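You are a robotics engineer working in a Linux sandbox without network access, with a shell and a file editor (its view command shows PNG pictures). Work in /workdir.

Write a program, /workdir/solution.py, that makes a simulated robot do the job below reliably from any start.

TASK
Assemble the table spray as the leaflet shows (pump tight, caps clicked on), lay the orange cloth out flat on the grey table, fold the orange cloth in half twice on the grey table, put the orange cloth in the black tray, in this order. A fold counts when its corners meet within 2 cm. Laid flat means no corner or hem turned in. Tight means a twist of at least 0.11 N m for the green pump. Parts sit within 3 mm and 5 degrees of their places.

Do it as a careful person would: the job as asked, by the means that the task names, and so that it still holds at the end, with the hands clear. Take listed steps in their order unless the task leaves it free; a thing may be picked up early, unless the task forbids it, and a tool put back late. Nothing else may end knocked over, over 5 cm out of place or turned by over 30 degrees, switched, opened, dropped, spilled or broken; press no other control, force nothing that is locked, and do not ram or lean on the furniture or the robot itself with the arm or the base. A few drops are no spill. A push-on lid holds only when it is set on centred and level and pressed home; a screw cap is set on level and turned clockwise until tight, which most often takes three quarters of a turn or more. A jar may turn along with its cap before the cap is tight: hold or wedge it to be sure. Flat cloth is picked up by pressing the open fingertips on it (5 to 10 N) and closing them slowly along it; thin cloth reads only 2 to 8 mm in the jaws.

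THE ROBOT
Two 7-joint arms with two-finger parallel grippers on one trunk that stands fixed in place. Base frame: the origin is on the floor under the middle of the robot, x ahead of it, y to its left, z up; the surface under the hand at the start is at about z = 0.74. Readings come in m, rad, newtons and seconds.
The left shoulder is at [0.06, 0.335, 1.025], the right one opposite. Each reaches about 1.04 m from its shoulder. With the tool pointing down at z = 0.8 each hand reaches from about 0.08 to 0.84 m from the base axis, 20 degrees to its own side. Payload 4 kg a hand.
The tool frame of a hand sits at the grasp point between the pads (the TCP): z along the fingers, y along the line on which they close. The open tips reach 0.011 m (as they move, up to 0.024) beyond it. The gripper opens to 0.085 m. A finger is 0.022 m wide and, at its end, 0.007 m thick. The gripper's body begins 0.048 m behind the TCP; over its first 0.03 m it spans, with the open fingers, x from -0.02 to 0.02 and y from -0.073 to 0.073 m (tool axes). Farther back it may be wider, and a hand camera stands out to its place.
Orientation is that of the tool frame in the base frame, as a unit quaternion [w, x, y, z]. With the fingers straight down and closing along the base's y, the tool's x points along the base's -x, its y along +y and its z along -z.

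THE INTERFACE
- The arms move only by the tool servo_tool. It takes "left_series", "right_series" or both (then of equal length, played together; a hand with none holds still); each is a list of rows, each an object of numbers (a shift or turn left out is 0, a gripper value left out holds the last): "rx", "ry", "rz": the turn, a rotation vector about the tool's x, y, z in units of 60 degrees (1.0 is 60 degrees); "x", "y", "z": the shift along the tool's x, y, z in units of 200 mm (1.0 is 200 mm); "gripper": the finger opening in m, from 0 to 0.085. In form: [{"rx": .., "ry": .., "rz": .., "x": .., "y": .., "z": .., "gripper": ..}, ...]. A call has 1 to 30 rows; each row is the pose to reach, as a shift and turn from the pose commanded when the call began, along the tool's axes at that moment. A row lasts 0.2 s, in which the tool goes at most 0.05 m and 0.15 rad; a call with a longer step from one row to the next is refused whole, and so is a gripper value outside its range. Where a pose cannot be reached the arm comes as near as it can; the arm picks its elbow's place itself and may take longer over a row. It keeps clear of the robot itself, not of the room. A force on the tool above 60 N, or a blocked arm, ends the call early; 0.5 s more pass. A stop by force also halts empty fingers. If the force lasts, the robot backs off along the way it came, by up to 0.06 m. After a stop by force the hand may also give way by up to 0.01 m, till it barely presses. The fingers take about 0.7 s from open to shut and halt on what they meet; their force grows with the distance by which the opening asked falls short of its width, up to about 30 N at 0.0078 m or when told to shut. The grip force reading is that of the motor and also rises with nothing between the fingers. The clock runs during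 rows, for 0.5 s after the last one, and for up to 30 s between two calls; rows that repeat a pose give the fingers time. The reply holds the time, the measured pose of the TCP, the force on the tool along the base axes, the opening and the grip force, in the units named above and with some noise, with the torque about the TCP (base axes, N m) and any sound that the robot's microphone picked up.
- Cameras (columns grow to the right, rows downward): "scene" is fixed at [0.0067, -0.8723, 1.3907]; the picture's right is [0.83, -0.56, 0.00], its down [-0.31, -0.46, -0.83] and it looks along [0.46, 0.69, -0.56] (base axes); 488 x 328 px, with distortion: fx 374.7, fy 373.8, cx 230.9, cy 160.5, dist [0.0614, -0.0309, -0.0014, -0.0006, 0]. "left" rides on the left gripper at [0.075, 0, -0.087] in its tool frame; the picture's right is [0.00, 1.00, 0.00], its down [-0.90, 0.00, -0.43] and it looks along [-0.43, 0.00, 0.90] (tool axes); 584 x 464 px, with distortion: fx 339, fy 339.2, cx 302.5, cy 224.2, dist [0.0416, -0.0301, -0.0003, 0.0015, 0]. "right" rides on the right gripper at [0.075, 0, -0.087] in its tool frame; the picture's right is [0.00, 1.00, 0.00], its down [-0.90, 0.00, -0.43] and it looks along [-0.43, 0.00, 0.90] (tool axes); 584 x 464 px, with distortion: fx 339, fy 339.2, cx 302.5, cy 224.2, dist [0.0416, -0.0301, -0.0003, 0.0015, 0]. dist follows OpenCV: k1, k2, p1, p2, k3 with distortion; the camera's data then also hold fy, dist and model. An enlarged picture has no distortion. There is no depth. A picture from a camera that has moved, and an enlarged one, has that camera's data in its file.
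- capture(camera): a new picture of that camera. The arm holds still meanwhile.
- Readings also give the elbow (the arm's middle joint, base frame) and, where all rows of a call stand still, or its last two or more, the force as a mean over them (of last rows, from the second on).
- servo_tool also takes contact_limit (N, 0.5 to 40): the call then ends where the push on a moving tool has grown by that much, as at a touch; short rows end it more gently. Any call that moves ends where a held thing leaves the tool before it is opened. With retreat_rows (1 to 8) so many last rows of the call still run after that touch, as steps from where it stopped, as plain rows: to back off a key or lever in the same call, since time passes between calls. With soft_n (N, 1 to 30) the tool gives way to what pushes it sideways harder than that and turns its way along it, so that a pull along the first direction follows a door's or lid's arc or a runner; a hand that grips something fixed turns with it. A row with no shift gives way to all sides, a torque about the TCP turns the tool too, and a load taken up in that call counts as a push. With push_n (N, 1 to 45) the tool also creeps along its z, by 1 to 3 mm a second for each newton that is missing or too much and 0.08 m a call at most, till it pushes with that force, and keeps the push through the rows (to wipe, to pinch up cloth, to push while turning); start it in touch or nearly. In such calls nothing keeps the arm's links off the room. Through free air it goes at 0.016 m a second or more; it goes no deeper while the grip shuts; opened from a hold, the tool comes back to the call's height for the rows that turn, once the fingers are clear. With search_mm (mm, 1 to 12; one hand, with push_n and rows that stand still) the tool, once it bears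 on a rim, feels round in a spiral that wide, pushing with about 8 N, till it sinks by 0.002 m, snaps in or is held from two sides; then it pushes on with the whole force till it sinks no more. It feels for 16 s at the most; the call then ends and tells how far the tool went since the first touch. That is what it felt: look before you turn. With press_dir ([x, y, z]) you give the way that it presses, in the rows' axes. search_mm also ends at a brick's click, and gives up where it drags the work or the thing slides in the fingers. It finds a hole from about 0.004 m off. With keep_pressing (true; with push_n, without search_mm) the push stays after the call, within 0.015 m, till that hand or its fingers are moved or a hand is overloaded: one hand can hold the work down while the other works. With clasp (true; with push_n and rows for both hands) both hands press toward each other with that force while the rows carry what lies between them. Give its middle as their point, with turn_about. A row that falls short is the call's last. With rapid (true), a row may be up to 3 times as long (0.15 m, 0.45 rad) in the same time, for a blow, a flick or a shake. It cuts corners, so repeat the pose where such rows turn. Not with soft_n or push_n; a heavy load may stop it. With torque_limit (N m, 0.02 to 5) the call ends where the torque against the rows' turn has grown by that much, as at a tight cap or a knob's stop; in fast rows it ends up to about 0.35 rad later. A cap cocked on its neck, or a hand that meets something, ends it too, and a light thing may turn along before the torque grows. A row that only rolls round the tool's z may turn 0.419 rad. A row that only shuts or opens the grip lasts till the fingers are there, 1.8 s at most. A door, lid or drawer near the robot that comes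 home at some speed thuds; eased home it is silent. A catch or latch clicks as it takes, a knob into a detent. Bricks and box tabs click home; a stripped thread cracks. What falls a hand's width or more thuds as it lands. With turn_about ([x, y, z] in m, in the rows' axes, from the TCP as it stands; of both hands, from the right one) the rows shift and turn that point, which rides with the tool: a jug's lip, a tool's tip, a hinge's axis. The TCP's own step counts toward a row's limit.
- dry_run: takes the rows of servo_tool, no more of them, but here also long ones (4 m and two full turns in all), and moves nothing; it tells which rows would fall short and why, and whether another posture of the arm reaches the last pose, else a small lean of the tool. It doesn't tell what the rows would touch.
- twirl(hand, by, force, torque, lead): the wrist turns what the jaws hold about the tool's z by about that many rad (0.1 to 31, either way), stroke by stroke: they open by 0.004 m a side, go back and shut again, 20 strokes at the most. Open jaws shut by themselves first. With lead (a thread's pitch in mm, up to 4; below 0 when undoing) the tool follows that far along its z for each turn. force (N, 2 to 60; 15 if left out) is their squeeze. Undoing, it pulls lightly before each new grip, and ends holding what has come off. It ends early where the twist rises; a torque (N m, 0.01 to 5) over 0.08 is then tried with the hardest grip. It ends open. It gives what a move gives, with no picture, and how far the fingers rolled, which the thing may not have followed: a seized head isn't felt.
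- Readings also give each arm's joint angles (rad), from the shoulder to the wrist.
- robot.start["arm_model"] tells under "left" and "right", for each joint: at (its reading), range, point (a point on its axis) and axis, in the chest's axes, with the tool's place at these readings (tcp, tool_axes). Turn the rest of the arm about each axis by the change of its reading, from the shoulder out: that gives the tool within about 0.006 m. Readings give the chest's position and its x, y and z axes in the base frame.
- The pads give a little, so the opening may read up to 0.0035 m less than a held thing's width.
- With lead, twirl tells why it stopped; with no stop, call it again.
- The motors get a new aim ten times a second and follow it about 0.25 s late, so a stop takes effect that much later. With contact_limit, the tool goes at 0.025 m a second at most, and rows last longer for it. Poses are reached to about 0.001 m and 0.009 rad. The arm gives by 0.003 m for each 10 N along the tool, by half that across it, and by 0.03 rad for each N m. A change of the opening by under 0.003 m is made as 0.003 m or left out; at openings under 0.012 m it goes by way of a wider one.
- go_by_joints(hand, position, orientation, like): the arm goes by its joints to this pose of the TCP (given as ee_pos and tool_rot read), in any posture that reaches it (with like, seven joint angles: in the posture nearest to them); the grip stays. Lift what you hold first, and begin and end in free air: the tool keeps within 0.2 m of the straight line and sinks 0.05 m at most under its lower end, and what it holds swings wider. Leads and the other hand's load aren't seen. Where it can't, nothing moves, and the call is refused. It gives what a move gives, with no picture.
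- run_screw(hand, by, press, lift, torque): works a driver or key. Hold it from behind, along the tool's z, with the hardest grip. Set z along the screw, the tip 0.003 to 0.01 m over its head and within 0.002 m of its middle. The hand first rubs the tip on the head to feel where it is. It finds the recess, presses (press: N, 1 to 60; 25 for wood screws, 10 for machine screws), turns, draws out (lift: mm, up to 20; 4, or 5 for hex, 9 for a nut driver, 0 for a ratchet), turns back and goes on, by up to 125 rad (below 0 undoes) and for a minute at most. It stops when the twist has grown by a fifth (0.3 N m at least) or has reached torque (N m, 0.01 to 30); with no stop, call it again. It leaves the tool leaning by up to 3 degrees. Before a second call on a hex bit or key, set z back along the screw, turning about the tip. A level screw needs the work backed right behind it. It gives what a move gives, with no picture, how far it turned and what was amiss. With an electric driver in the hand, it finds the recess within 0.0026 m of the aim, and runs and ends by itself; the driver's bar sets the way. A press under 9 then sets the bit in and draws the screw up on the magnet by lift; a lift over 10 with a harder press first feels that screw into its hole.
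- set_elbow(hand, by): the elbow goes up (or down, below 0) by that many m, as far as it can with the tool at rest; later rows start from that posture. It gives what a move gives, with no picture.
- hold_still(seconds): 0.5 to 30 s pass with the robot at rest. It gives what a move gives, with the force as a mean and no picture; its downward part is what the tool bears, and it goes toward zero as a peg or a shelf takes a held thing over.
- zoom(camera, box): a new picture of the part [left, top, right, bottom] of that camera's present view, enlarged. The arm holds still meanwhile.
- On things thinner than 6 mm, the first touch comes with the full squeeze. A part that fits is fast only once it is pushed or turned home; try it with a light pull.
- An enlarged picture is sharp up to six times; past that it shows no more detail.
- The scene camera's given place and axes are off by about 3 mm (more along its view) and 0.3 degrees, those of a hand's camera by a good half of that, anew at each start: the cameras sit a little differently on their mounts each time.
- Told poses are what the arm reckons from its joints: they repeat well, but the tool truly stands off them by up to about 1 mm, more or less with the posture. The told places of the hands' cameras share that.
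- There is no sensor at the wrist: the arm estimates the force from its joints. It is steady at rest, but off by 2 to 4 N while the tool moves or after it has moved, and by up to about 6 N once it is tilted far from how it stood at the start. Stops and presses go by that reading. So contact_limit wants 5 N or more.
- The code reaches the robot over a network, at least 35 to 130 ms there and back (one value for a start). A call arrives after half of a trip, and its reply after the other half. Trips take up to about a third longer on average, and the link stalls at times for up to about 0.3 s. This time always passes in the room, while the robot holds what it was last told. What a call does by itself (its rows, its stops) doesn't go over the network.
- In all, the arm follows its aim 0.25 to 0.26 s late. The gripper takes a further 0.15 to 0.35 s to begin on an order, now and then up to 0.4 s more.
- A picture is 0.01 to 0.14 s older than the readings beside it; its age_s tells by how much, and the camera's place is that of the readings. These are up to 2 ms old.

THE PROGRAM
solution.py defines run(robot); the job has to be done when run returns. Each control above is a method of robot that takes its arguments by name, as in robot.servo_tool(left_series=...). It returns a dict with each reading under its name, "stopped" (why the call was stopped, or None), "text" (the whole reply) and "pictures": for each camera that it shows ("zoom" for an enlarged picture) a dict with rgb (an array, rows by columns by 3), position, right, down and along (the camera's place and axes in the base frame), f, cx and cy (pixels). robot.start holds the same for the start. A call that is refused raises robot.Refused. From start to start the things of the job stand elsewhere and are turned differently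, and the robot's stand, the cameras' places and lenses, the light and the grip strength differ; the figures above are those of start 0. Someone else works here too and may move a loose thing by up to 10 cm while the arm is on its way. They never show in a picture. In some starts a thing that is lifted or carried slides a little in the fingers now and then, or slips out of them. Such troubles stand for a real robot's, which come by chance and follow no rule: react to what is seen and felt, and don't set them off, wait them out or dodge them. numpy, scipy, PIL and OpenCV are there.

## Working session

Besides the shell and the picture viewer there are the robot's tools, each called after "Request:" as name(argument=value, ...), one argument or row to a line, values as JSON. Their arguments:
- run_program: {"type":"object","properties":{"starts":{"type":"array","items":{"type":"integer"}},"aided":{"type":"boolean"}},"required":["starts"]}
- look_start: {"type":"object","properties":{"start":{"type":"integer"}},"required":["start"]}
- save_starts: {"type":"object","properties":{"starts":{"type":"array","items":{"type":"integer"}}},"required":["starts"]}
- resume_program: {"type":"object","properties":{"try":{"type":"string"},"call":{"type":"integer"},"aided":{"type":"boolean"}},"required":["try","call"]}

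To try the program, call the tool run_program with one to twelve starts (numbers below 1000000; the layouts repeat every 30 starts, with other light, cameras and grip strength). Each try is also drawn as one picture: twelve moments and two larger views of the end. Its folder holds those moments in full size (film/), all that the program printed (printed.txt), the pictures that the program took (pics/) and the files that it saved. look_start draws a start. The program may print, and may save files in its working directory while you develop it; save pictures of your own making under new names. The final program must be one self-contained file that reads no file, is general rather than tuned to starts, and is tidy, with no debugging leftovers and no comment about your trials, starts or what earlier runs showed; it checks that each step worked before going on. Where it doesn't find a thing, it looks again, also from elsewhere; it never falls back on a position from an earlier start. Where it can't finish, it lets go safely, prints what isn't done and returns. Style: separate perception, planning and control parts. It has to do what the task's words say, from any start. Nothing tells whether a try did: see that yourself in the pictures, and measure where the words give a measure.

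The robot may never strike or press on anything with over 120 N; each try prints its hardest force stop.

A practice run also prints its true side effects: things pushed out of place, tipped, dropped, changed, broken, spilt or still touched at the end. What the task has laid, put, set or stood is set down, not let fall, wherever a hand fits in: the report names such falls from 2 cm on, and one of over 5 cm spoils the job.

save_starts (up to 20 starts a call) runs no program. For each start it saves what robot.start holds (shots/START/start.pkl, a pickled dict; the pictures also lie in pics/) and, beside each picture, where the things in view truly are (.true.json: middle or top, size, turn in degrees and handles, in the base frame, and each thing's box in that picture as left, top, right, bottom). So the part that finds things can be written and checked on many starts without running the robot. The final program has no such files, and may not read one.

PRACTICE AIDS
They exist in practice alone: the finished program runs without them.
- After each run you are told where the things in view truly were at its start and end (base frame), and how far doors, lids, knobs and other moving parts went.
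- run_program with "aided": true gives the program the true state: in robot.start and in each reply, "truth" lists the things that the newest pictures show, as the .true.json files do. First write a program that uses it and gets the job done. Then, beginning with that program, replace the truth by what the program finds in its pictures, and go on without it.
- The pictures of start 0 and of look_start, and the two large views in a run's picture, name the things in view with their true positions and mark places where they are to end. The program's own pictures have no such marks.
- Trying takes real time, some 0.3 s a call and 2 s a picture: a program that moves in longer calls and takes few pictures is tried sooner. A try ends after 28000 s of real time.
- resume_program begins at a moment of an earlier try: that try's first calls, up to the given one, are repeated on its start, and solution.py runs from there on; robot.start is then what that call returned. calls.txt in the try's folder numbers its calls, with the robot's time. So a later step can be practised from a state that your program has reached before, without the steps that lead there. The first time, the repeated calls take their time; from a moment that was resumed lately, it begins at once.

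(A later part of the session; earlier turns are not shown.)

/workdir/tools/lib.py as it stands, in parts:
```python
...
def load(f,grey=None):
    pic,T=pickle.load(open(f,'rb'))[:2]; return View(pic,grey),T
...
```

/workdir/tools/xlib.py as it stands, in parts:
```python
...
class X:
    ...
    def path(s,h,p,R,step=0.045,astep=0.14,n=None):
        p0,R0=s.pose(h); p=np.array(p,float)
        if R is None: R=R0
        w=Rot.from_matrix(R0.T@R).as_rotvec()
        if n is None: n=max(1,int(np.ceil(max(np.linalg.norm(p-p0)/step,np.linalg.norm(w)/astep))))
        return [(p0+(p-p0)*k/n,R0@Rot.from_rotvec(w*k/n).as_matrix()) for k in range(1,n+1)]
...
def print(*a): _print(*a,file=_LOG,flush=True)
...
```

```bash
cd /workdir && cat src/43_assembly.py
```

```text
class Assembly:
    """Puts the ring, the pump, the button and the cover on the bottle."""

    def __init__(self, arms, room):
        self.arms, self.room = arms, room
        self.hold = None                          # the right hand's pose while it has the bottle
        self.failed_holds = []
        self.squint = np.zeros(2)                 # the left camera's error, in axes that turn with the hand
        self.top = BOTTLE                         # the part whose mark shows on the bottle
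        self.seated = None                        # the left hand's pose once the part in it is on its seat
        self.taken = None                         # its pose where it took the part
        self.tilt = 0.0                           # of the left hand against the part in it

    # ---- looking

    def sight(self, part, xy, height, yaw):
        """The exact place of the part's mark, if it is near xy."""
        for _ in range(3):
            self.arms.go({"left": sight_pose(xy, height, yaw)})
            view = self.arms.capture("left")
            clearness, seen = find_part([view], part, xy - 0.05, xy + 0.05, height=height)
            if clearness < FAINT_MARK:
                return None
            if norm(seen - view.origin[:2]) < 0.0055:
                seen = centre_mark(self.arms.zoom("left", view, on_table([seen], height), 50), part, seen, height)
                return None if seen is None else seen - self.squint @ [heading(yaw), heading(yaw + 90)]
            xy = seen
        return None

    def still_there(self, side, part, xy, height):
        """A last glance before the hand goes down."""
        view = self.arms.capture(side)
        (here, _), (around, seen) = (find_part([view], part, xy - span, xy + span, height=height) for span in (0.005, 0.04))
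        return around > 0.5 * FAINT_MARK and (here > 0.85 * around or norm(seen - xy) < 0.012)

    @property
    def top_height(self):
        return self.top.seat + self.top.mark_height

    def find_bottle(self, yaw=None):
        """Measures where the bottle stands, and looks round if it has gone."""
        room = self.room
        for attempt in range(4):
            way = yaw if yaw is not None else plan_attitude(
                lambda yaw, _: [sight_pose(room.places[BOTTLE], self.top_height, yaw)], 0.04, room.solids(), self.hold)[1]
            xy = self.sight(self.top, room.places[BOTTLE], self.top_height, way)
            if xy is not None:
                room.note(BOTTLE, xy)
                return xy
            self.look_round(BOTTLE, attempt)
        raise Trouble("the bottle is not to be seen standing")

    def calibrate(self):
        """Measures the bottle from two opposite sides; half the difference is the camera's error."""
        room = self.room
        for _ in range(3):
            yaw = plan_attitude(lambda yaw, _: [sight_pose(room.places[BOTTLE], BOTTLE.height, yaw + turn)
                                                for turn in (0.0, 180.0)], 0.085, room.solids())[1]
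            first, second = self.find_bottle(yaw), self.find_bottle(yaw + 180.0)
            if norm(first - second) < 0.011:
                self.squint = np.array([heading(yaw), heading(yaw + 90)]) @ (first - second) / 2
                return room.note(BOTTLE, (first + second) / 2)
        raise Trouble("the camera's pictures do not agree")

    def look_round(self, missed, attempt):
        """Finds the loose things anew, each time from other places; every other time, not where one was missed."""
        self.let_bottle_go()
        room, views = self.room, look_down(self.arms, ["left"], VIEW_SHIFTS[attempt % len(VIEW_SHIFTS)])["left"]
        for part in {missed, *room.places}:
            mark = (self.top, self.top_height) if part is BOTTLE else (part, None)
            ruled_out = [room.places[part]] if part is missed and part in room.places and attempt % 2 else []
            note_part(room, views, part, *mark, ruled_out)

    def search(self, part, attempt):
        """Looks round for a loose part; if that did not help, moves the cloth, which may lie on it."""
        if attempt % 3 == 1 and part is not PUMP:
            self.let_bottle_go()
            ClothWork(self.arms, self.room).move_aside()
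        self.look_round(part, attempt)

    # ---- the bottle

    def shift_bottle(self, way, yaw):
        """Carries the bottle along the way, so near the table that it would stay upright if it slipped."""
        arms, room = self.arms, self.room
        grasp = grip_pose(BOTTLE, room.places[BOTTLE], room.bottle_height - BOTTLE.height, yaw)
        if self.close_on(self.top, room.places[BOTTLE], self.top_height, grasp, 0.062):
            arms.move("left", grasp.raised(0.004), speed=0.004)
            arms.move("left", *(grasp.shifted(np.r_[xy - way[0], 0.004]) for xy in way), speed=0.018, contact_limit=8)
            arms.move("left", arms.pose("left").at_z(grasp.p[2] - 0.002), speed=0.002, contact_limit=5)
            room.note(BOTTLE, arms.pose("left").p[:2])
        arms.grip("left", 0.062)
        arms.move("left", arms.pose("left").raised(0.07), speed=GENTLE)
        self.find_bottle()

    def hold_bottle(self):
        """Tells whether the right hand has got hold of the bottle."""
        arms, room = self.arms, self.room
        for _ in range(3):
            xy = self.find_bottle()
            margin, pose = plan_hold(xy, room, self.failed_holds)
            if margin < -0.004:
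                break
            if (arms.go({"right": pose.raised(room.bottle_height + 0.012)}, 0.085)
                    and self.still_there("right", self.top, xy, self.top_height)):
                if not arms.move("right", pose, speed=0.015, contact_limit=12)["stopped"]:
                    arms.stand(["right"], [0.056, 0.05, 0.046, 0.042, 0.0, 0.0])
                self.hold = pose
                arms.busy.add("right")
                if self.gripping("right", BOTTLE):
                    return True
                self.let_bottle_go()
            self.failed_holds.append(pose)
        return False

    def let_bottle_go(self):
        if self.hold is not None:
            self.arms.go({"left": parked("left")})
            self.arms.grip("right", 0.085)
            self.arms.move("right", self.hold.raised(self.room.bottle_height + 0.012), speed=GENTLE)
            self.hold = None
            self.arms.busy.clear()

    # ---- the parts

    def gripping(self, side, part):
        return -0.0045 < self.arms.opening(side) - 2 * part.radius < 0.0015

    def close_on(self, part, xy, height, grasp, opening):
        """Goes down round the part whose mark is at xy and that height, and shuts the fingers."""
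        arms = self.arms
        if not (arms.go({"left": grasp.raised(0.06)}, opening) and self.still_there("left", part, xy, height)):
            return False
        for _ in range(2):
            if arms.miss("left", grasp) > 0.002:
                arms.move("left", grasp, speed=SLOW, contact_limit=7)
        if arms.miss("left", grasp) > 0.002:
            return False
        arms.settle("left", grasp)
        return arms.grip("left", 0.0) > 0.008

    def choose_attitude(self, part):
        """The yaw and tilt for taking the part; the right hand makes way if that helps."""
        margin, *attitude = plan_pick(part, self.room, self.hold)
        alone = plan_pick(part, self.room, None)
        if margin >= min(0.006, alone[0]):
            return attitude
        self.let_bottle_go()
        return alone[1:]

    def take(self, part):
        arms, room, misses = self.arms, self.room, 0
        for _ in range(9):
            xy = None
            if part in room.places:
                yaw, tilt = self.choose_attitude(part)
                xy = self.sight(part, room.places[part], part.stands + part.mark_height, yaw)
            if xy is None:
                self.search(part, misses)
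                misses += 1
                continue
            room.note(part, xy)
            grasp = grip_pose(part, xy, part.stands, yaw, tilt)
            if self.close_on(part, xy, part.stands + part.mark_height, grasp, open_for(part)) and self.gripping("left", part):
                arms.move("left", grasp.raised(0.095 if part is PUMP else 0.01), speed=0.012)
                if self.gripping("left", part):
                    del room.places[part]
                    self.tilt, self.taken = tilt, grasp
                    return
            arms.grip("left", open_for(part))
        raise Trouble(f"the {part.name} cannot be taken")

    def put_back(self):
        """Sets a part that is still in the left hand down where it was taken."""
        arms = self.arms
        if self.taken is not None and 0.008 < arms.opening("left") < 0.034 and arms.state["left_finger_force"] > 10:
            self.let_bottle_go()
            if not arms.go({"left": self.taken.raised(0.1)}):
                raise Trouble("a part cannot be put back")
            arms.move("left", self.taken, speed=SLOW, contact_limit=6)
            arms.grip("left", arms.opening("left") + 0.02)

    def bring(self, part):
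        """Lowers the part onto the bottle till it bears; tells whether it got there in the hand."""
        arms, room = self.arms, self.room
        for _ in range(3):
            if self.hold is None and not self.hold_bottle():
                break
            hold, yaw = self.hold, plan_fitting(part, room, self.hold, self.tilt)
            xy = self.find_bottle(yaw)
            if not self.gripping("left", part):
                break
            if self.hold is not None:
                above = grip_pose(part, xy, room.bottle_height + 0.008, yaw, self.tilt)
                self.seated = grip_pose(part, xy, part.seat, yaw, self.tilt)
                arms.move("left", above.at_z(max(arms.pose("left").p[2], above.p[2])), above, speed=GENTLE)
                arms.settle("left", above, 0.0003)
                if self.gripping("left", part):
                    arms.move("left", self.seated, speed=0.004, contact_limit=6)
                return self.gripping("left", part)
            self.failed_holds.append(hold)
        return False

    def short_of_seat(self):
        return self.arms.pose("left").p[2] - self.seated.p[2]

    def push(self, force, rows=8, **options):
        down = [float(value) for value in self.arms.pose("left").axes.T @ -UP]
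        self.arms.stand(["left"], [0.0] * rows, push_n=force, press_dir=down, **options)

    def feel_in(self, force, enough):
        """Feels for the way in, in ever wider spirals, till the part is that near its seat."""
        for width in (4, 6):
            if self.short_of_seat() > enough:
                self.push(force, 3, search_mm=width)

    def leave(self, part):
        self.arms.grip("left", 2 * part.radius + 0.012)
        self.arms.move("left", self.arms.pose("left").raised(0.06), speed=GENTLE)
        self.room.bottle_height = max(self.room.bottle_height, part.seat + part.height)

    def slip_on(self, part):
        self.feel_in(5, 0.003)
        self.leave(part)
        return True

    def twirl(self, by, torque):
        """Turns the pump; tells whether the twist rose to that torque."""
        reply = self.arms.call("twirl", hand="left", by=by, force=15.0, torque=torque, lead=math.copysign(3.0, by))
        return "twist" in (reply["stopped"] or "")

    def screw_on(self, part):
        self.feel_in(6, 0.0095)
        tight = any(self.twirl(16.0, 0.16) for _ in range(2))
        if tight:
            self.twirl(0.5, 0.25)
        self.leave(part)
        return tight

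    def clicked(self):
        return any("snap" in sound or "click" in sound for sound in self.arms.sounds)

    def click_on(self, part):
        """Pushes the cap home, and keeps hold of it unless it clicks. A hard push on its rim would tip it over."""
        self.arms.sounds.clear()
        self.feel_in(16, 0.003)
        for force in (14, 24):
            if not self.clicked() and self.short_of_seat() < 0.003:
                self.push(force)
        if self.clicked():
            self.leave(part)
        return self.clicked()

    def gap_below(self, part):
        """How far the part stands off its seat, by comparison with the ring; None if it is not on the bottle."""
        xy = self.room.places[BOTTLE]
        if part is BUTTON:                        # it shows only from above
            return 0.0 if self.still_there("left", part, xy, part.seat + part.height) else None
        view = self.arms.capture("right")
        gap, ring_gap = gap_below(view, part, xy), gap_below(view, RING, xy)
        return None if None in (gap, ring_gap) else gap - min(ring_gap, 0.007)

    def take_again(self, part, gap):
        """Grips a part that sits on the bottle but is not fast; a pump that went on askew is undone."""
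        arms = self.arms
        arms.move("left", self.seated.raised(0.05), self.seated.raised(gap), speed=SLOW, grip=open_for(part))
        arms.grip("left", 0.0)
        if part is PUMP and gap > 0.002:
            self.twirl(-8.0, 0.3)
            arms.grip("left", 0.0)
            self.push(5)

    def mount(self, part, means):
        """Fits the part and checks it; one that got lost on the way is looked for on the table."""
        for attempt in range(4):
            station = plan_station(self.room, self.failed_holds) if self.hold is None else None
            if station is not None:
                self.shift_bottle(*station)
            self.take(part)
            if self.bring(part):
                if self.fasten(part, means):
                    return
            else:
                self.put_back()
            self.arms.grip("left", open_for(part))
            self.look_round(part, attempt)
        raise Trouble(f"the {part.name} does not go on")

    def fasten(self, part, means):
        """Tells whether the part has come to sit fast and fully down."""
        for _ in range(3):
            fast = means(part)
            if self.gripping("left", part):
                self.put_back()
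                return False
            gap = self.gap_below(part)
            if gap is None or fast and gap < 0.0025:
                return gap is not None
            self.take_again(part, gap)
        return False

    def run(self):
        self.calibrate()
        try:
            for part, means in ((RING, self.slip_on), (PUMP, self.screw_on), (BUTTON, self.click_on), (COVER, self.click_on)):
                self.mount(part, means)
                if part in (PUMP, COVER):
                    self.top = part
        finally:
            self.put_back()
            self.let_bottle_go()
        self.find_bottle()

    def set_aside(self, mat):
        """Takes the finished spray out of the cloth's way."""
        def worth(spot):
            return min(spot[1] - mat.y, 0.33)

        for _ in range(2):
            plan = next(plan_shift(self.room, worth), None) if worth(self.room.places[BOTTLE]) < 0.27 else None
            if plan is not None and worth(plan[0][-1]) > worth(self.room.places[BOTTLE]) + 0.02:
                self.shift_bottle(*plan)
```

```bash
cd /workdir && cat src/42_cloth_work.py; cat tools/sheet.py; ls runs/076_start240/pics | grep png | head -50
```

```text
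NEAT, HOPELESS = 0.011, 0.017                     # spreads of the corners that need no tug, and that no tug mends
SPREADS = (0.0145,) * 4 + (0.015, 0.015, 0.016, 0.017, 0.018, 0.02)     # of the corners, that will do in each round


class ClothWork:
    """Lays the cloth flat, folds it twice and puts it in the tray."""

    def __init__(self, arms, room):
        self.arms, self.room, self.mat = arms, room, room.mat
        self.place = room.cloth.centre            # where to look for the cloth
        self.spine = -LEFTWARD                    # the way that the second fold's crease faces
        self.covered = np.zeros(2)                # how far short of its corner the stack's covered layers end
        self.chance = np.random.default_rng(0)

    @property
    def solids(self):
        return [replace(solid, hollow=True) if solid is self.room.tray else solid for solid in self.room.solids()]

    @property
    def corners(self):
        return self.room.cloth.quadrangle()[0]

    @property
    def stack(self):
        return as_stack(self.room.cloth, self.spine, self.covered)

    # ---- looking

    def sight(self, side, pose, level):
        """(view, cloth) from that pose; enlarged if all of the cloth is in it."""
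        self.arms.go({side: pose}, 0.085)
        view = self.arms.capture(side)
        cloth = find_cloth(view, level)
        if cloth is not None and cloth.whole:
            close_view = self.arms.zoom(side, view, on_table(cloth.outline), 14)
            close = find_cloth(close_view, level)
            if close is not None and close.whole:
                return close_view, close
        return view, cloth

    def look(self, height=0.5, level=0.004):
        """Notes the whole cloth, as seen from straight above."""
        for spot in [self.place] + [self.place + 0.15 * heading(angle) for angle in (0, 90, 180, 270)]:
            for _ in range(3):
                cloth = self.sight(*plan_view(spot, height, self.solids), level)[1]
                if cloth is None or cloth.whole and norm(cloth.centre - spot) < 0.05:
                    break
                spot, height = cloth.centre, height if cloth.whole else 0.55
            if cloth is not None:
                self.place, self.room.cloth = cloth.centre, cloth
                return cloth
        raise Trouble("the cloth is nowhere to be seen")

    def true_up_cameras(self):
        """A fold doubles the error of its aim, so the cameras have to be truer than they are told."""
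        self.look()
        for side in SIDES:
            sightings = [self.sight(side, pose, 0.004) for pose in plan_twin_views(side, self.place, self.solids)]
            self.arms.squints[side] = find_squint([pair for pair in sightings if pair[1] is not None and pair[1].whole])

    def look_closely(self, floor):
        return self.look(0.32, floor + 0.01)

    def look_at_tray(self):
        for spot in [self.room.tray.xy + shift for shift in ((0.0, 0.0), (0.05, -0.08), (0.05, 0.08))]:
            self.arms.go({"right": plan_view(spot, 0.44, self.solids, ["right"])[1]}, 0.085)
            clearness, tray = find_tray(self.arms.capture("right"))
            if clearness > CLEAR_TRAY:
                self.room.tray = tray
                return
        raise Trouble("the tray is nowhere to be seen")

    # ---- taking hold and letting go

    def slide_jaws(self, sides, openings, outward, press):
        """Changes the opening with the pads pressed down. The pad that is farther from outward stays in its place;
        with no outward, both move. Tells whether that ran to its end."""
        arms, tracks = self.arms, {}
        for side in sides:
            pose, first = arms.pose(side), max(arms.opening(side), 0.008)
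            tracks[side] = [pose.shifted(np.r_[outward, 0.0] * (max(opening, 0.008) - first) / 2) for opening in openings]
        return not arms.play(tracks, dict.fromkeys(sides, openings), push_n=press)["stopped"]

    def pinch(self, poses, opening, press, jaws=ANY_CLOTH, outward=(0.0, 0.0)):
        """Presses the open pads on the cloth and closes them along it; tells whether the jaws then read as they should.
        If not, the hands are empty again."""
        arms = self.arms
        if not arms.go({side: pose.raised(0.05) for side, pose in poses.items()}, opening):
            return False
        arms.move_all({side: [pose.raised(0.01)] for side, pose in poses.items()}, speed=0.012, contact_limit=15)
        if all(arms.reached(side, pose.raised(0.01)) for side, pose in poses.items()):
            arms.stand(poses, [opening] * 7, push_n=max(press, 6.0))
            if not self.slide_jaws(poses, [*np.arange(opening, 0.012, -0.004)[1:], 0.0, 0.0, 0.0, 0.0], outward, press):
                arms.stand(poses, [0.0] * 4, push_n=press)
            if all(jaws[0] < arms.opening(side) < jaws[1] for side in poses):
                return True
            self.slide_jaws(poses, np.linspace(0.013, opening, 8), outward, 4.0)
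        self.let_go(poses, opening)
        return False

    def scoop_up(self, routes, outward, scoop):
        return self.pinch({side: route[0] for side, route in routes.items()}, scoop.opening, scoop.press, ALL_LAYERS, outward)

    def let_go(self, sides, opening):
        arms = self.arms
        arms.stand(sides, [opening])
        backed = {side: arms.pose(side).shifted(-0.035 * arms.pose(side).axes[:, 2]) for side in sides}
        arms.move_all({side: [pose, pose.raised(0.06)] for side, pose in backed.items()}, speed=0.015)

    def smooth_out(self, sides, opening, outward):
        """Undoes a pinch: presses it down, slides the pads apart and leaves."""
        self.arms.stand(sides, [0.0] * 5, push_n=3.5)
        self.slide_jaws(sides, [*np.arange(0.013, opening, 0.004), opening, opening], outward, 3.5)
        self.let_go(sides, opening)

    def draw_down(self, routes, speed, opening=0.055):
        """Runs routes that end in a stroke, with a rest for the cloth to hang still, and lets go."""
        self.arms.move_all({side: route[:-4] for side, route in routes.items()}, speed=0.016, rest=2)
        self.arms.move_all({side: route[-4:] for side, route in routes.items()}, speed=speed)
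        self.place = np.mean([(route[-1].p + 0.5 * route[-4].p)[:2] / 1.5 for route in routes.values()], axis=0)
        self.let_go(routes, opening)

    # ---- laying it flat

    def stretch(self, hang, span, most):
        """Moves the hands apart until the cloth between them is taut; gives their distance then."""
        arms = self.arms
        for _ in range(3):
            arms.move_all(hang(most), speed=0.004, contact_limit=5)
            line = arms.pose("left").p - arms.pose("right").p
            span = min(most, span + norm(line) - norm(hang(span)["left"][0].p - hang(span)["right"][0].p))
            if (arms.force("right") - arms.force("left")) @ unit(line) > 3.0 or span > most - 0.004:
                break
        return span - 0.004

    def lay(self, plan):
        """Lifts the cloth by two places, lets it hang and draws it down onto the mat; tells whether it got hold."""
        arms, mat = self.arms, self.mat
        if not self.pinch(plan.pinches, HEM_PINCH, 7.0):
            return False
        held = {side: arms.pose(side) for side in SIDES}
        slack = max(min(norm(held["left"].p[:2] - held["right"].p[:2]), plan.span) - 0.015, 0.11)

        def hang(span):
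            return {side: [fingertips([mat.end - LAY_STROKE + 0.08, y + sign * (span - plan.span) / 2], 0.34,
                                      plan.hangs[side].yaw, plan.hangs[side].lean)]
                    for sign, (side, y) in zip((1, -1), hang_places(mat, plan.span, plan.corner_side).items())}

        arms.move_all(swing_round(held, {side: poses[0] for side, poses in hang(slack).items()}), speed=0.03)
        span = self.stretch(hang, slack, min(plan.span + 0.06, 0.29))
        hanging = 0.27 + 0.35 * max(0.0, HOLD_SPAN - span)
        self.draw_down({side: lay_stroke(mat, y, plan.hangs[side].yaw, plan.hangs[side].lean, hanging)
                        for side, y in hang_places(mat, span, plan.corner_side).items()}, 0.016)
        return True

    def draw_out(self, spots, mat, hanging, opening=HEM_PINCH, jaws=ANY_CLOTH):
        routes = plan_draw_out(self.room.cloth, spots, mat, self.solids, hanging)
        held = self.pinch({side: route[0] for side, route in routes.items()}, opening, 5.0, jaws)
        if held:
            self.draw_down({side: route[1:] for side, route in routes.items()}, 0.02)
        return held

    def shake_out(self):
        """Lets the cloth hang from one layer, so that the others part from it."""
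        for grasp in [(TOP_PINCH, ONE_LAYER)] * 2 + [(HEM_PINCH, ANY_CLOTH)] * 2:
            if self.draw_out(spots_near_corners(self.room.cloth, self.chance), self.mat, 0.32, *grasp):
                return
            self.look()

    def move_aside(self):
        """Lifts the cloth by its middle and puts it down beside the tray."""
        tray = self.room.tray
        rim = tray.xy[1] + TRAY_HALF * np.abs(heading(tray.angle)).sum()
        for _ in range(3):
            spots = self.look().outline.mean(axis=0) + self.chance.uniform(-0.002, 0.002, (20, 2)) * np.arange(20)[:, None]
            if self.draw_out(spots, Mat(self.mat.end - 0.02, rim + 0.07), 0.26):
                break
        self.look()

    def flatten(self):
        """Lays the cloth out again and again until it is flat; when that brings nothing, shakes it out."""
        stale, largest, failed = 0, 0.0, []
        for _ in range(30):
            cloth = self.look()
            if lies_flat(cloth):
                return
            stale, largest = 0 if cloth.area > largest + 0.004 else stale + 1, max(largest, cloth.area)
            plan = plan_lay(cloth, self.mat, self.solids, self.chance, stale, failed) if stale < 3 else None
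            if plan is None:
                self.shake_out()
                stale, largest, failed = 0, 0.0, []
            else:
                failed = [] if self.lay(plan) else failed + [pose.p[:2] for pose in plan.pinches.values()]
        raise Trouble("the cloth does not come to lie flat")

    # ---- folding it and putting it away

    def fold_once(self):
        margin, routes = plan_first_fold(self.corners, self.mat, self.room.tray, self.solids)
        if margin > -0.004 and self.pinch({side: route[0] for side, route in routes.items()}, RIDGE_PINCH, 10.0):
            self.draw_down({side: route[1:] for side, route in routes.items()}, 0.011, 0.03)
        return self.look(0.44, 0.005)

    def fold_again(self):
        strip = self.room.cloth
        margin, (outward, routes) = plan_second_fold(self.corners, self.solids, END_SCOOP)
        if margin < -0.007 or not self.scoop_up(routes, outward, END_SCOOP):
            return self.look(0.44, 0.005)
        self.arms.move_all({side: route[1:] for side, route in routes.items()}, speed=0.012, rest=1)
        self.let_go(routes, 0.07)
        self.place, self.spine = self.place - outward * CLOTH_SIDE / 4, outward
        self.look_closely(0.0)
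        if self.stack is not None:
            self.covered = covered_ends(strip, self.stack)
        return self.neaten(0.0)

    def neaten(self, floor):
        """Tugs at the top layer till its corner lies amid the others: it has the longest way round the fold."""
        for attempt in range(4):
            stack = self.stack
            if stack is None or stack.spread < NEAT or norm(stack.covered) > HOPELESS or not 0.006 < norm(stack.slip) < 0.04:
                break
            margin, routes = plan_tug(stack, floor, self.solids, self.chance.uniform(-0.002, 0.003, 2) * attempt)
            if margin < -0.004:
                break
            if self.pinch({side: route[0] for side, route in routes.items()}, TOP_PINCH, 4.0, ONE_LAYER):
                self.arms.move_all({side: route[1:] for side, route in routes.items()}, speed=0.005)
                self.smooth_out(routes, TOP_PINCH, -stack.ways[0])
            self.look_closely(floor)
        return self.room.cloth

    def stow(self):
        arms, scoop = self.arms, SPINE_SCOOP
        self.look_at_tray()
        margin, (way, route) = plan_stow(self.corners, self.spine, self.room.tray, self.solids, scoop)
        if margin > -0.004 and self.scoop_up({"right": route}, side_toward(self.corners, self.spine)[1], scoop):
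            arms.move("right", *route[1:4], speed=0.016)
            arms.move("right", *route[4:], speed=SLOW)
            self.smooth_out(["right"], scoop.opening, way)
            self.look_at_tray()
            self.place, self.spine, self.covered = self.room.tray.xy, way, np.zeros(2)
            self.look_closely(TRAY_FLOOR)
            return self.neaten(TRAY_FLOOR)
        self.look_closely(0.0)
        return self.neaten(0.0)

    def fold_and_stow(self, spread):
        """Goes from flat to put away; a step that leaves the cloth as it was is done again. Tells whether all went well."""
        def quartered(cloth):
            stack = as_stack(cloth, self.spine, self.covered)
            return stack is not None and stack.smooth and stack.spread < spread

        def stowed(cloth):
            return quartered(cloth) and lies_in(cloth, self.room.tray)

        for step, ready, done in ((self.fold_once, lies_flat, lies_halved), (self.fold_again, lies_halved, quartered),
                                  (self.stow, quartered, stowed)):
            for _ in range(3):
                if done(step()) or not ready(self.room.cloth):
                    break
            if not done(self.room.cloth):
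                return False
        return True

    def run(self):
        self.true_up_cameras()
        for spread in SPREADS:
            self.flatten()
            if self.fold_and_stow(spread):
                return
            if spread < SPREADS[-1]:
                self.shake_out()
        raise Trouble("the corners of the folds do not meet")


import sys, numpy as np, cv2
def sheet(files, out, cols=3, scale=1.0, labels=None):
    ims=[cv2.imread(f) if isinstance(f,str) else f for f in files]
    ims=[cv2.resize(i,None,fx=scale,fy=scale,interpolation=cv2.INTER_AREA if scale<1 else cv2.INTER_CUBIC) for i in ims]
    h=max(i.shape[0] for i in ims); w=max(i.shape[1] for i in ims)
    rows=(len(ims)+cols-1)//cols
    S=np.zeros((rows*h,cols*w,3),np.uint8)
    for k,i in enumerate(ims):
        r,c=divmod(k,cols); S[r*h:r*h+i.shape[0],c*w:c*w+i.shape[1]]=i
        lab=labels[k] if labels else (files[k].replace('/pics','')[-28:] if isinstance(files[k],str) else str(k))
        cv2.putText(S,lab,(c*w+3,r*h+14),0,0.45,(0,255,255),1)
    cv2.imwrite(out,S)
if __name__=='__main__':
    sheet(sys.argv[4:],sys.argv[1],int(sys.argv[2]),float(sys.argv[3]))
000_left.png
000_right.png
000_scene.png
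002_left.png
003_right.png
005_left.png
006_right.png
009_left.png
010_right.png
012_left.png
013_right.png
015_left.png
016_right.png
019_left.png
020_right.png
029_left.png
030_zoom.png
033_left.png
034_zoom.png
037_left.png
038_zoom.png
040_left.png
047_left.png
048_zoom.png
052_right.png
058_left.png
059_zoom.png
068_left.png
070_left.png
073_left.png
075_left.png
081_left.png
083_left.png
086_left.png
088_left.png
092_right.png
093_zoom.png
110_right.png
111_zoom.png
114_left.png
117_left.png
119_left.png
121_left.png
123_left.png
128_left.png
131_left.png
133_left.png
135_left.png
137_left.png
139_left.png
```

```bash
cd /workdir; P=runs/076_start240/pics; python tools/sheet.py /tmp/s240.png 3 0.75 $P/037_left.png $P/040_left.png $P/047_left.png $P/052_right.png $P/058_left.png $P/068_left.png $P/070_left.png $P/081_left.png $P/083_left.png; python - <<'E'
import json,glob
for n in ['037_left','040_left','047_left','052_right','058_left','068_left']:
    j=json.load(open(f'/workdir/runs/076_start240/pics/{n}.json')); print(n,{k:j[k] for k in j if k in('position','along','down')})
E
ls runs/076_start240/film; ls runs/076_start223/film; awk '$2>1660 && $2<2180' runs/076_start223/calls.txt | head -3
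```

```text
037_left {'position': [0.3093, 0.2495, 0.9975], 'down': [-0.8746, 0.2288, 0.4274], 'along': [-0.4136, 0.1072, -0.9041]}
040_left {'position': [0.3821, 0.2305, 0.9123], 'down': [-0.8715, 0.2402, 0.4276], 'along': [-0.4139, 0.1076, -0.904]}
047_left {'position': [0.6052, 0.162, 1.1169], 'down': [-0.8724, 0.2302, 0.4312], 'along': [-0.417, 0.1098, -0.9023]}
052_right {'position': [0.614, 0.0862, 1.0324], 'down': [0.0747, -0.6595, -0.7481], 'along': [-0.0783, 0.7439, -0.6636]}
058_left {'position': [0.6079, 0.1603, 1.1163], 'down': [-0.6359, 0.6393, 0.4326], 'along': [-0.3099, 0.3018, -0.9016]}
068_left {'position': [0.5999, 0.3595, 1.1809], 'down': [-0.996, 0.0016, 0.089], 'along': [-0.089, -0.0054, -0.996]}
00_0s.png
01_27s.png
02_59s.png
03_80s.png
04_105s.png
05_127s.png
06_160s.png
07_200s.png
08_249s.png
09_301s.png
10_382s.png
11_431s.png
00_0s.png
01_63s.png
02_128s.png
03_305s.png
04_480s.png
05_750s.png
06_1093s.png
07_1351s.png
08_1669s.png
09_2168s.png
10_2677s.png
11_3200s.png
606 1662.4 s servo_tool
607 1666.8 s servo_tool
608 1669.3 s servo_tool
```

View /tmp/s240.png

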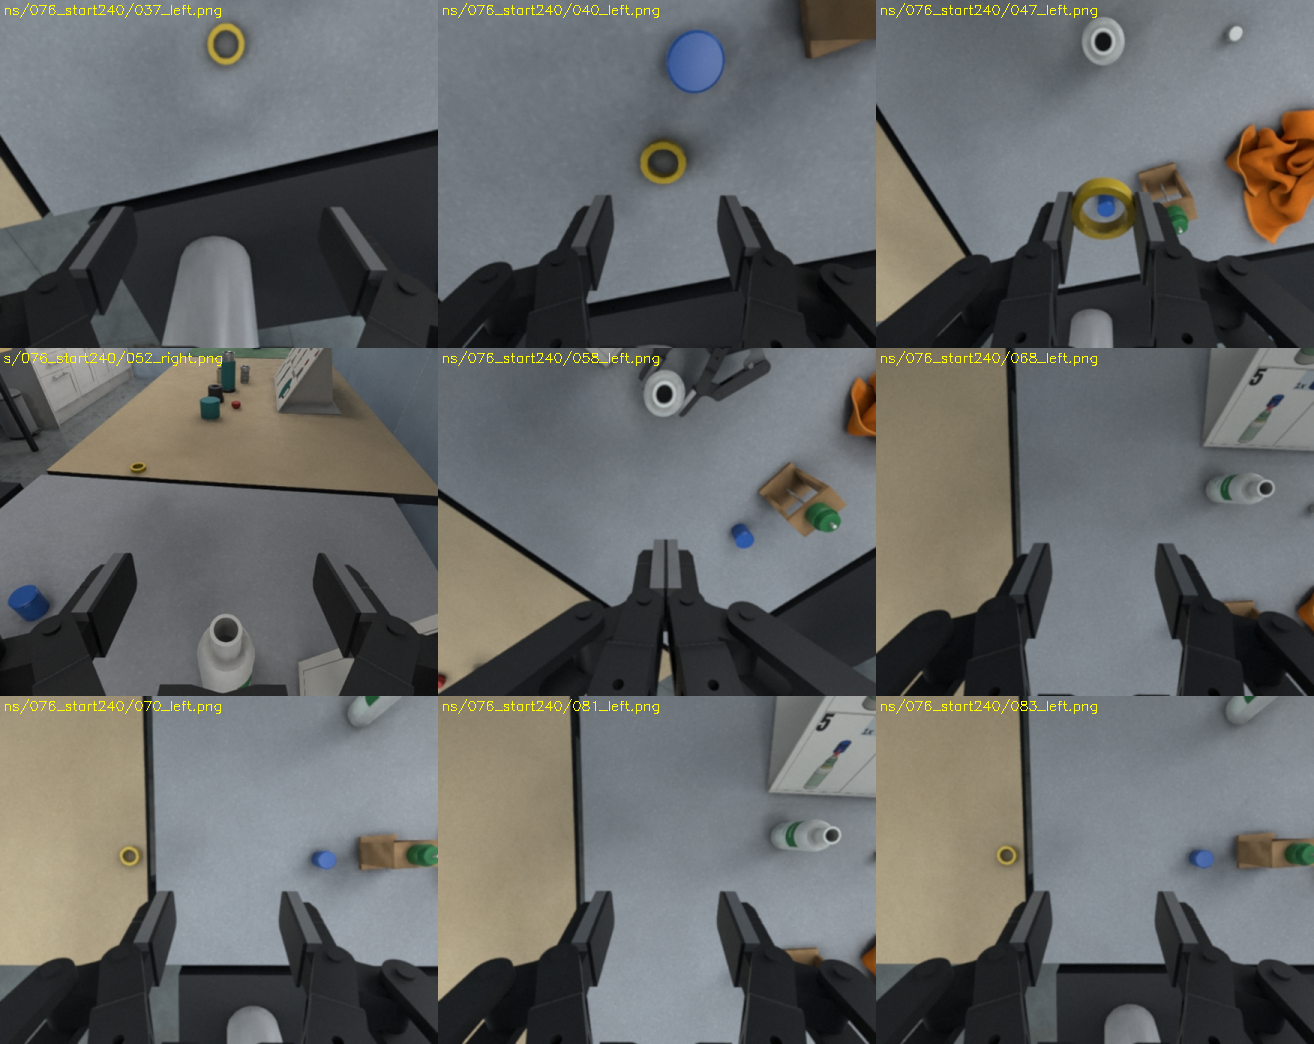

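```bash
cd /workdir; P=runs/076_start240/pics; ls $P | grep png | sed -n 36,100p | tr '\n' ' '; cat tools/lib.py; python - <<'E'
import json,glob
for f in sorted(glob.glob('/workdir/runs/076_start240/pics/*.json'))[28:70]:
    j=json.load(open(f)); print(f[-14:],j['position'])
E
```

```text
092_right.png 093_zoom.png 110_right.png 111_zoom.png 114_left.png 117_left.png 119_left.png 121_left.png 123_left.png 128_left.png 131_left.png 133_left.png 135_left.png 137_left.png 139_left.png 142_left.png 147_right.png 148_zoom.png 161_right.png 162_zoom.png 165_left.png 167_left.png 170_left.png 172_left.png 174_left.png 179_left.png 181_left.png 183_left.png 185_left.png 187_left.png 189_left.png 191_left.png 196_right.png 197_zoom.png 209_right.png 210_zoom.png 213_left.png 215_left.png 217_left.png 220_left.png 222_left.png 226_left.png 228_left.png 230_left.png import glob,pickle,sys,os
for _f in sorted(glob.glob('/workdir/src/*.py')):
    exec(compile(open(_f).read(),_f,'exec'))
sys.path.insert(0,'/workdir/tools')
from sheet import sheet
np.set_printoptions(precision=4,suppress=True,linewidth=200)
def load(f,grey=None):
    pic,T=pickle.load(open(f,'rb'))[:2]; return View(pic,grey),T
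def show(v): return np.clip(v.rgb[...,::-1]*150,0,255).astype(np.uint8).copy()
def ortho(v,img,c,half,res=0.001,h=0.004):
    g=np.arange(-half,half,res); P=np.stack(np.meshgrid(c[0]-g,c[1]-g,indexing='ij'),-1); P=on_table(P,h)
    if img.ndim==3: return np.nan_to_num(np.stack([v.sample(img[...,k],P) for k in range(3)],-1))
    return np.nan_to_num(v.sample(img,P))
def tag(f): return f.split('runs/')[-1].replace('_start','s')[:-4]
if os.path.exists('/workdir/v/a.png'): os.remove('/workdir/v/a.png')
/070_left.json [0.3974, 0.3793, 1.1808]
/073_left.json [0.4206, 0.1504, 1.1788]
/075_left.json [0.6086, 0.1485, 1.1806]
/081_left.json [0.6008, 0.3628, 1.1789]
/083_left.json [0.4006, 0.3795, 1.1802]
/086_left.json [0.4196, 0.1486, 1.1809]
/088_left.json [0.608, 0.1509, 1.1791]
092_right.json [0.3342, -0.0875, 1.2412]
/093_zoom.json [0.3341, -0.0873, 1.2413]
110_right.json [0.4122, -0.2545, 1.2399]
/111_zoom.json [0.4122, -0.2545, 1.2399]
/114_left.json [0.5383, 0.4121, 1.1795]
/117_left.json [0.3387, 0.4283, 1.1798]
/119_left.json [0.3602, 0.2004, 1.1791]
/121_left.json [0.5498, 0.1997, 1.1802]
/123_left.json [0.6385, 0.4617, 1.1799]
/128_left.json [0.4402, 0.4779, 1.1798]
/131_left.json [0.46, 0.2511, 1.1807]
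/133_left.json [0.6491, 0.249, 1.1808]
/135_left.json [0.5984, 0.3584, 1.1801]
/137_left.json [0.3995, 0.3804, 1.1799]
/139_left.json [0.4187, 0.1488, 1.1798]
/142_left.json [0.6092, 0.149, 1.1803]
147_right.json [0.4559, -0.256, 1.2395]
/148_zoom.json [0.4559, -0.2559, 1.2396]
161_right.json [0.4105, -0.2519, 1.2414]
/162_zoom.json [0.4107, -0.2521, 1.2412]
/165_left.json [0.5399, 0.4088, 1.1801]
/167_left.json [0.3386, 0.4298, 1.18]
/170_left.json [0.3581, 0.1987, 1.1796]
/172_left.json [0.5506, 0.2, 1.18]
/174_left.json [0.6375, 0.4611, 1.1792]
/179_left.json [0.4396, 0.4793, 1.1795]
/181_left.json [0.4582, 0.2485, 1.1815]
/183_left.json [0.6499, 0.2514, 1.1782]
/185_left.json [0.5987, 0.3595, 1.1807]
/187_left.json [0.3991, 0.3799, 1.1789]
/189_left.json [0.4181, 0.1476, 1.1803]
/191_left.json [0.6086, 0.1495, 1.1809]
196_right.json [0.3902, -0.2507, 1.2397]
/197_zoom.json [0.3902, -0.2507, 1.2397]
209_right.json [0.4086, -0.2532, 1.2412]
```

```bash
cd /workdir; awk '$2>1660 && $2<2180' runs/076_start223/calls.txt | awk '{printf "%s:%s:%s ", $1,$2,substr($4,1,4)}'; echo; python - <<'E'
import json,glob,os
fs=sorted(glob.glob('/workdir/runs/076_start223/pics/*.json'),key=lambda f:int(os.path.basename(f).split('_')[0]))
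for k,f in enumerate(fs):
    j=json.load(open(f)); 
    if k>95: print(os.path.basename(f),j['position'], j.get('time_s'))
print(j)
E
```

```text
606:1662.4:serv 607:1666.8:serv 608:1669.3:serv 609:1671.3:serv 610:1678.0:serv 611:1679.6:serv 612:1681.8:serv 613:1685.8:serv 614:1690.1:serv 615:1690.2:capt 616:1690.4:zoom 617:1695.0:serv 618:1697.5:set_ 619:1699.5:serv 620:1701.7:serv 621:1703.8:serv 622:1709.0:serv 623:1712.6:serv 624:1714.4:serv 625:1716.5:serv 626:1722.9:serv 627:1724.9:serv 628:1727.1:serv 629:1731.1:serv 630:1735.1:serv 631:1735.2:capt 632:1735.4:zoom 633:1740.9:serv 634:1742.9:serv 635:1745.1:serv 636:1747.1:serv 637:1755.0:serv 638:1758.5:serv 639:1760.8:serv 640:1763.1:serv 641:1769.7:serv 642:1771.3:serv 643:1773.7:serv 644:1778.5:serv 645:1782.5:serv 646:1782.6:capt 647:1782.8:zoom 648:1788.0:serv 649:1790.8:serv 650:1793.0:serv 651:1795.5:serv 652:1797.2:serv 653:1800.6:serv 654:1805.4:serv 655:1810.8:serv 656:1812.3:serv 657:1814.5:serv 658:1818.4:serv 659:1822.5:serv 660:1822.7:capt 661:1822.8:zoom 662:1829.7:serv 663:1832.0:serv 664:1834.0:serv 665:1837.1:serv 666:1843.7:serv 667:1845.1:serv 668:1850.7:serv 669:1852.4:serv 670:1854.6:serv 671:1859.9:serv 672:1860.0:capt 673:1860.2:zoom 674:1865.0:serv 675:1867.1:serv 676:1869.5:serv 677:1871.5:serv 678:1880.3:serv 679:1884.5:serv 680:1887.7:serv 681:1889.7:serv 682:1896.5:serv 683:1898.5:serv 684:1901.5:serv 685:1905.6:serv 686:1909.6:serv 687:1909.7:capt 688:1909.9:zoom 689:1914.8:serv 690:1916.1:set_ 691:1918.1:serv 692:1921.1:serv 693:1923.2:serv 694:1932.0:serv 695:1937.2:serv 696:1940.3:serv 697:1942.1:serv 698:1944.3:serv 699:1950.7:serv 700:1952.4:serv 701:1954.5:serv 702:1959.3:serv 703:1963.3:serv 704:1963.4:capt 705:1967.5:serv 706:1971.7:serv 707:1971.8:capt 708:1971.9:zoom 709:1977.5:serv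 710:1979.1:set_ 711:1981.8:serv 712:1984.2:serv 713:1986.2:serv 714:1994.1:serv 715:1999.0:serv 716:2000.8:serv 717:2003.6:serv 718:2011.0:serv 719:2012.6:serv 720:2015.4:serv 721:2019.4:serv 722:2023.5:serv 723:2023.6:capt 724:2023.7:zoom 725:2028.5:serv 726:2029.8:set_ 727:2032.6:serv 728:2035.0:serv 729:2037.0:serv 730:2042.0:serv 731:2046.4:serv 732:2047.8:serv 733:2049.0:serv 734:2050.2:serv 735:2053.0:serv 736:2059.6:serv 737:2060.4:serv 738:2062.1:serv 739:2064.1:serv 740:2068.1:serv 741:2072.2:serv 742:2072.3:capt 743:2072.4:zoom 744:2077.4:serv 745:2079.4:serv 746:2081.7:serv 747:2083.7:serv 748:2092.5:serv 749:2096.1:serv 750:2097.6:serv 751:2098.8:serv 752:2100.8:serv 753:2107.4:serv 754:2108.4:serv 755:2110.1:serv 756:2112.3:serv 757:2116.5:serv 758:2120.6:serv 759:2120.7:capt 760:2120.8:zoom 761:2127.0:serv 762:2129.2:set_ 763:2131.2:serv 764:2133.4:serv 765:2135.5:serv 766:2140.0:serv 767:2145.2:serv 768:2147.2:serv 769:2149.2:serv 770:2155.7:serv 771:2157.3:serv 772:2159.5:serv 773:2164.3:serv 774:2168.4:serv 775:2168.6:capt 776:2168.7:zoom 777:2174.0:serv 778:2176.8:serv 779:2179.0:serv 
444_zoom.json [0.3987, 0.0169, 1.2393] None
446_left.json [0.4081, 0.1554, 1.24] None
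447_zoom.json [0.4081, 0.1552, 1.24] None
463_right.json [0.3989, -0.0125, 1.2428] None
464_zoom.json [0.3992, -0.0125, 1.2424] None
478_left.json [0.3999, 0.0282, 1.2402] None
479_zoom.json [0.4, 0.0285, 1.2402] None
497_left.json [0.3982, 0.0406, 1.2396] None
498_zoom.json [0.3983, 0.0408, 1.2396] None
500_left.json [0.4537, 0.0748, 1.2392] None
501_zoom.json [0.4534, 0.0744, 1.2391] None
516_left.json [0.3988, 0.0577, 1.2411] None
517_zoom.json [0.399, 0.0579, 1.241] None
519_left.json [0.4477, 0.0205, 1.2372] None
520_zoom.json [0.4474, 0.0207, 1.2376] None
537_left.json [0.3981, 0.0665, 1.2398] None
538_zoom.json [0.3981, 0.0667, 1.2398] None
552_left.json [0.4004, 0.0446, 1.241] None
553_zoom.json [0.4006, 0.0448, 1.2409] None
568_left.json [0.4004, 0.0152, 1.2405] None
569_zoom.json [0.4003, 0.0147, 1.2403] None
585_left.json [0.3979, 0.0472, 1.2398] None
586_zoom.json [0.3981, 0.0472, 1.2397] None
598_left.json [0.3866, 0.0447, 1.1811] None
599_zoom.json [0.3865, 0.0446, 1.1811] None
612_left.json [0.4011, 0.0431, 1.2397] None
613_zoom.json [0.4011, 0.0431, 1.2397] None
630_left.json [0.3986, 0.0357, 1.2398] None
632_left.json [0.3808, 0.1803, 1.2888] None
633_zoom.json [0.3809, 0.1803, 1.2888] None
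652_right.json [0.3985, -0.0141, 1.241] None
653_zoom.json [0.3986, -0.0141, 1.241] None
656_left.json [0.4575, 0.0287, 1.2404] None
657_zoom.json [0.4575, 0.0287, 1.2404] None
672_left.json [0.3993, 0.0558, 1.2404] None
673_zoom.json [0.3995, 0.056, 1.2403] None
688_left.json [0.3994, 0.047, 1.2406] None
689_zoom.json [0.3993, 0.047, 1.2406] None
704_left.json [0.3992, 0.0363, 1.2396] None
705_zoom.json [0.3994, 0.0365, 1.2396] None
718_left.json [0.3867, 0.0433, 1.1797] None
719_zoom.json [0.3867, 0.0434, 1.1797] None
731_left.json [0.3987, 0.0443, 1.2402] None
732_zoom.json [0.3987, 0.0443, 1.2403] None
746_left.json [0.3981, 0.0745, 1.241] None
747_zoom.json [0.3984, 0.0747, 1.2409] None
764_left.json [0.3981, 0.0416, 1.2402] None
767_right.json [0.3871, -0.1232, 1.2916] None
768_zoom.json [0.387, -0.1232, 1.2916] None
783_left.json [0.3983, 0.0135, 1.24] None
784_zoom.json [0.3985, 0.0137, 1.2399] None
803_right.json [0.3992, -0.0193, 1.2418] None
804_zoom.json [0.3994, -0.0193, 1.2417] None
820_right.json [0.3993, -0.0344, 1.2413] None
821_zoom.json [0.3994, -0.0344, 1.2415] None
837_left.json [0.3993, 0.0453, 1.24] None
838_zoom.json [0.3995, 0.0455, 1.2397] None
851_left.json [0.3871, 0.045, 1.1799] None
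852_zoom.json [0.3873, 0.0452, 1.18] None
862_left.json [0.3979, 0.0444, 1.24] None
863_zoom.json [0.3979, 0.0443, 1.2399] None
876_left.json [0.3996, 0.0455, 1.24] None
877_zoom.json [0.3997, 0.0455, 1.2401] None
894_right.json [0.4003, -0.0096, 1.2419] None
895_zoom.json [0.4004, -0.0095, 1.2417] None
910_left.json [0.3994, 0.0419, 1.2401] None
911_zoom.json [0.3995, 0.042, 1.2401] None
924_left.json [0.3874, 0.0433, 1.1798] None
925_zoom.json [0.3875, 0.0433, 1.1797] None
935_left.json [0.3931, 0.0456, 1.2407] None
936_zoom.json [0.393, 0.0455, 1.2408] None
948_left.json [0.4004, 0.0435, 1.2394] None
949_zoom.json [0.4003, 0.0435, 1.2396] None
965_left.json [0.4008, 0.0723, 1.2405] None
966_zoom.json [0.4009, 0.0725, 1.2405] None
982_right.json [0.3993, -0.0295, 1.2412] None
983_zoom.json [0.3995, -0.0297, 1.2411] None
998_left.json [0.3997, 0.0449, 1.2399] None
999_zoom.json [0.3999, 0.045, 1.2398] None
1014_left.json [0.4001, 0.0449, 1.2399] None
1015_zoom.json [0.4001, 0.045, 1.24] None
1028_left.json [0.3868, 0.0445, 1.1798] None
1029_zoom.json [0.3869, 0.0447, 1.1798] None
1041_left.json [0.4007, 0.0436, 1.24] None
1042_zoom.json [0.4008, 0.0436, 1.24] None
1059_left.json [0.3969, 0.0734, 1.2403] None
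1060_zoom.json [0.3964, 0.0737, 1.2388] None
1062_left.json [0.4553, 0.0718, 1.2401] None
1063_zoom.json [0.4553, 0.0719, 1.2401] None
1078_left.json [0.3993, 0.0671, 1.2404] None
1079_zoom.json [0.3995, 0.0673, 1.2402] None
1093_left.json [0.4008, 0.0429, 1.2394] None
1094_zoom.json [0.4008, 0.0431, 1.2396] None
1104_left.json [0.3871, 0.0358, 1.2395] None
1105_zoom.json [0.3872, 0.0359, 1.2395] None
1119_left.json [0.4, 0.0419, 1.2393] None
1120_zoom.json [0.4001, 0.0421, 1.2393] None
1132_left.json [0.3883, 0.0444, 1.1804] None
1133_zoom.json [0.3885, 0.0444, 1.1803] None
1146_left.json [0.3867, 0.1195, 1.0597] None
1147_zoom.json [0.3867, 0.1194, 1.0597] None
1162_left.json [0.3878, 0.1282, 1.0614] None
1163_zoom.json [0.3877, 0.1282, 1.0614] None
1166_right.json [0.3371, -0.2805, 1.1805] None
1169_left.json [0.389, 0.1312, 1.0595] None
1170_zoom.json [0.389, 0.1311, 1.0595] None
1176_right.json [0.1693, -0.2623, 1.1707] None
1178_right.json [0.1275, -0.2579, 1.1814] None
1180_right.json [0.1262, -0.0986, 1.1816] None
{'position': [0.1262, -0.0986, 1.1816], 'right': [-0.0025, -1.0, -0.0029], 'down': [-0.9843, 0.002, 0.1765], 'along': [-0.1765, 0.0033, -0.9843], 'f': 339.0, 'cx': 302.5, 'cy': 224.2, 'fy': 339.2, 'dist': [0.0416, -0.0301, -0.0003, 0.0015, 0], 'model': 'radial', 'age_s': 0.042}
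```

```bash
cd /workdir; P=runs/076_start223/pics; python tools/sheet.py /tmp/s223.png 4 0.55 $P/746_left.png $P/764_left.png $P/767_right.png $P/783_left.png $P/803_right.png $P/820_right.png $P/837_left.png $P/851_left.png $P/862_left.png $P/876_left.png $P/894_right.png $P/910_left.png $P/924_left.png $P/935_left.png $P/1166_right.png $P/1176_right.png;  python - <<'E'
import json,glob,os
fs=sorted(glob.glob('/workdir/runs/076_start223/pics/*.json'),key=lambda f:int(os.path.basename(f).split('_')[0]))
calls=[l.split() for l in open('/workdir/runs/076_start223/calls.txt')]
pc=[c for c in calls if c[3] in('capture','zoom')]
fs=[f for f in fs if not os.path.basename(f).startswith('000')]
print(len(fs),len(pc))
for f,c in zip(fs,pc):
    if 1600<float(c[1])<2300 and 'zoom' not in f: print(os.path.basename(f),c)
E
```

```text
202 202
652_right.json ['596', '1630.7', 's', 'capture']
656_left.json ['600', '1639.3', 's', 'capture']
672_left.json ['615', '1690.2', 's', 'capture']
688_left.json ['631', '1735.2', 's', 'capture']
704_left.json ['646', '1782.6', 's', 'capture']
718_left.json ['660', '1822.7', 's', 'capture']
731_left.json ['672', '1860.0', 's', 'capture']
746_left.json ['687', '1909.7', 's', 'capture']
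764_left.json ['704', '1963.4', 's', 'capture']
767_right.json ['707', '1971.8', 's', 'capture']
783_left.json ['723', '2023.6', 's', 'capture']
803_right.json ['742', '2072.3', 's', 'capture']
820_right.json ['759', '2120.7', 's', 'capture']
837_left.json ['775', '2168.6', 's', 'capture']
851_left.json ['789', '2211.9', 's', 'capture']
862_left.json ['800', '2245.0', 's', 'capture']
876_left.json ['813', '2289.1', 's', 'capture']
```

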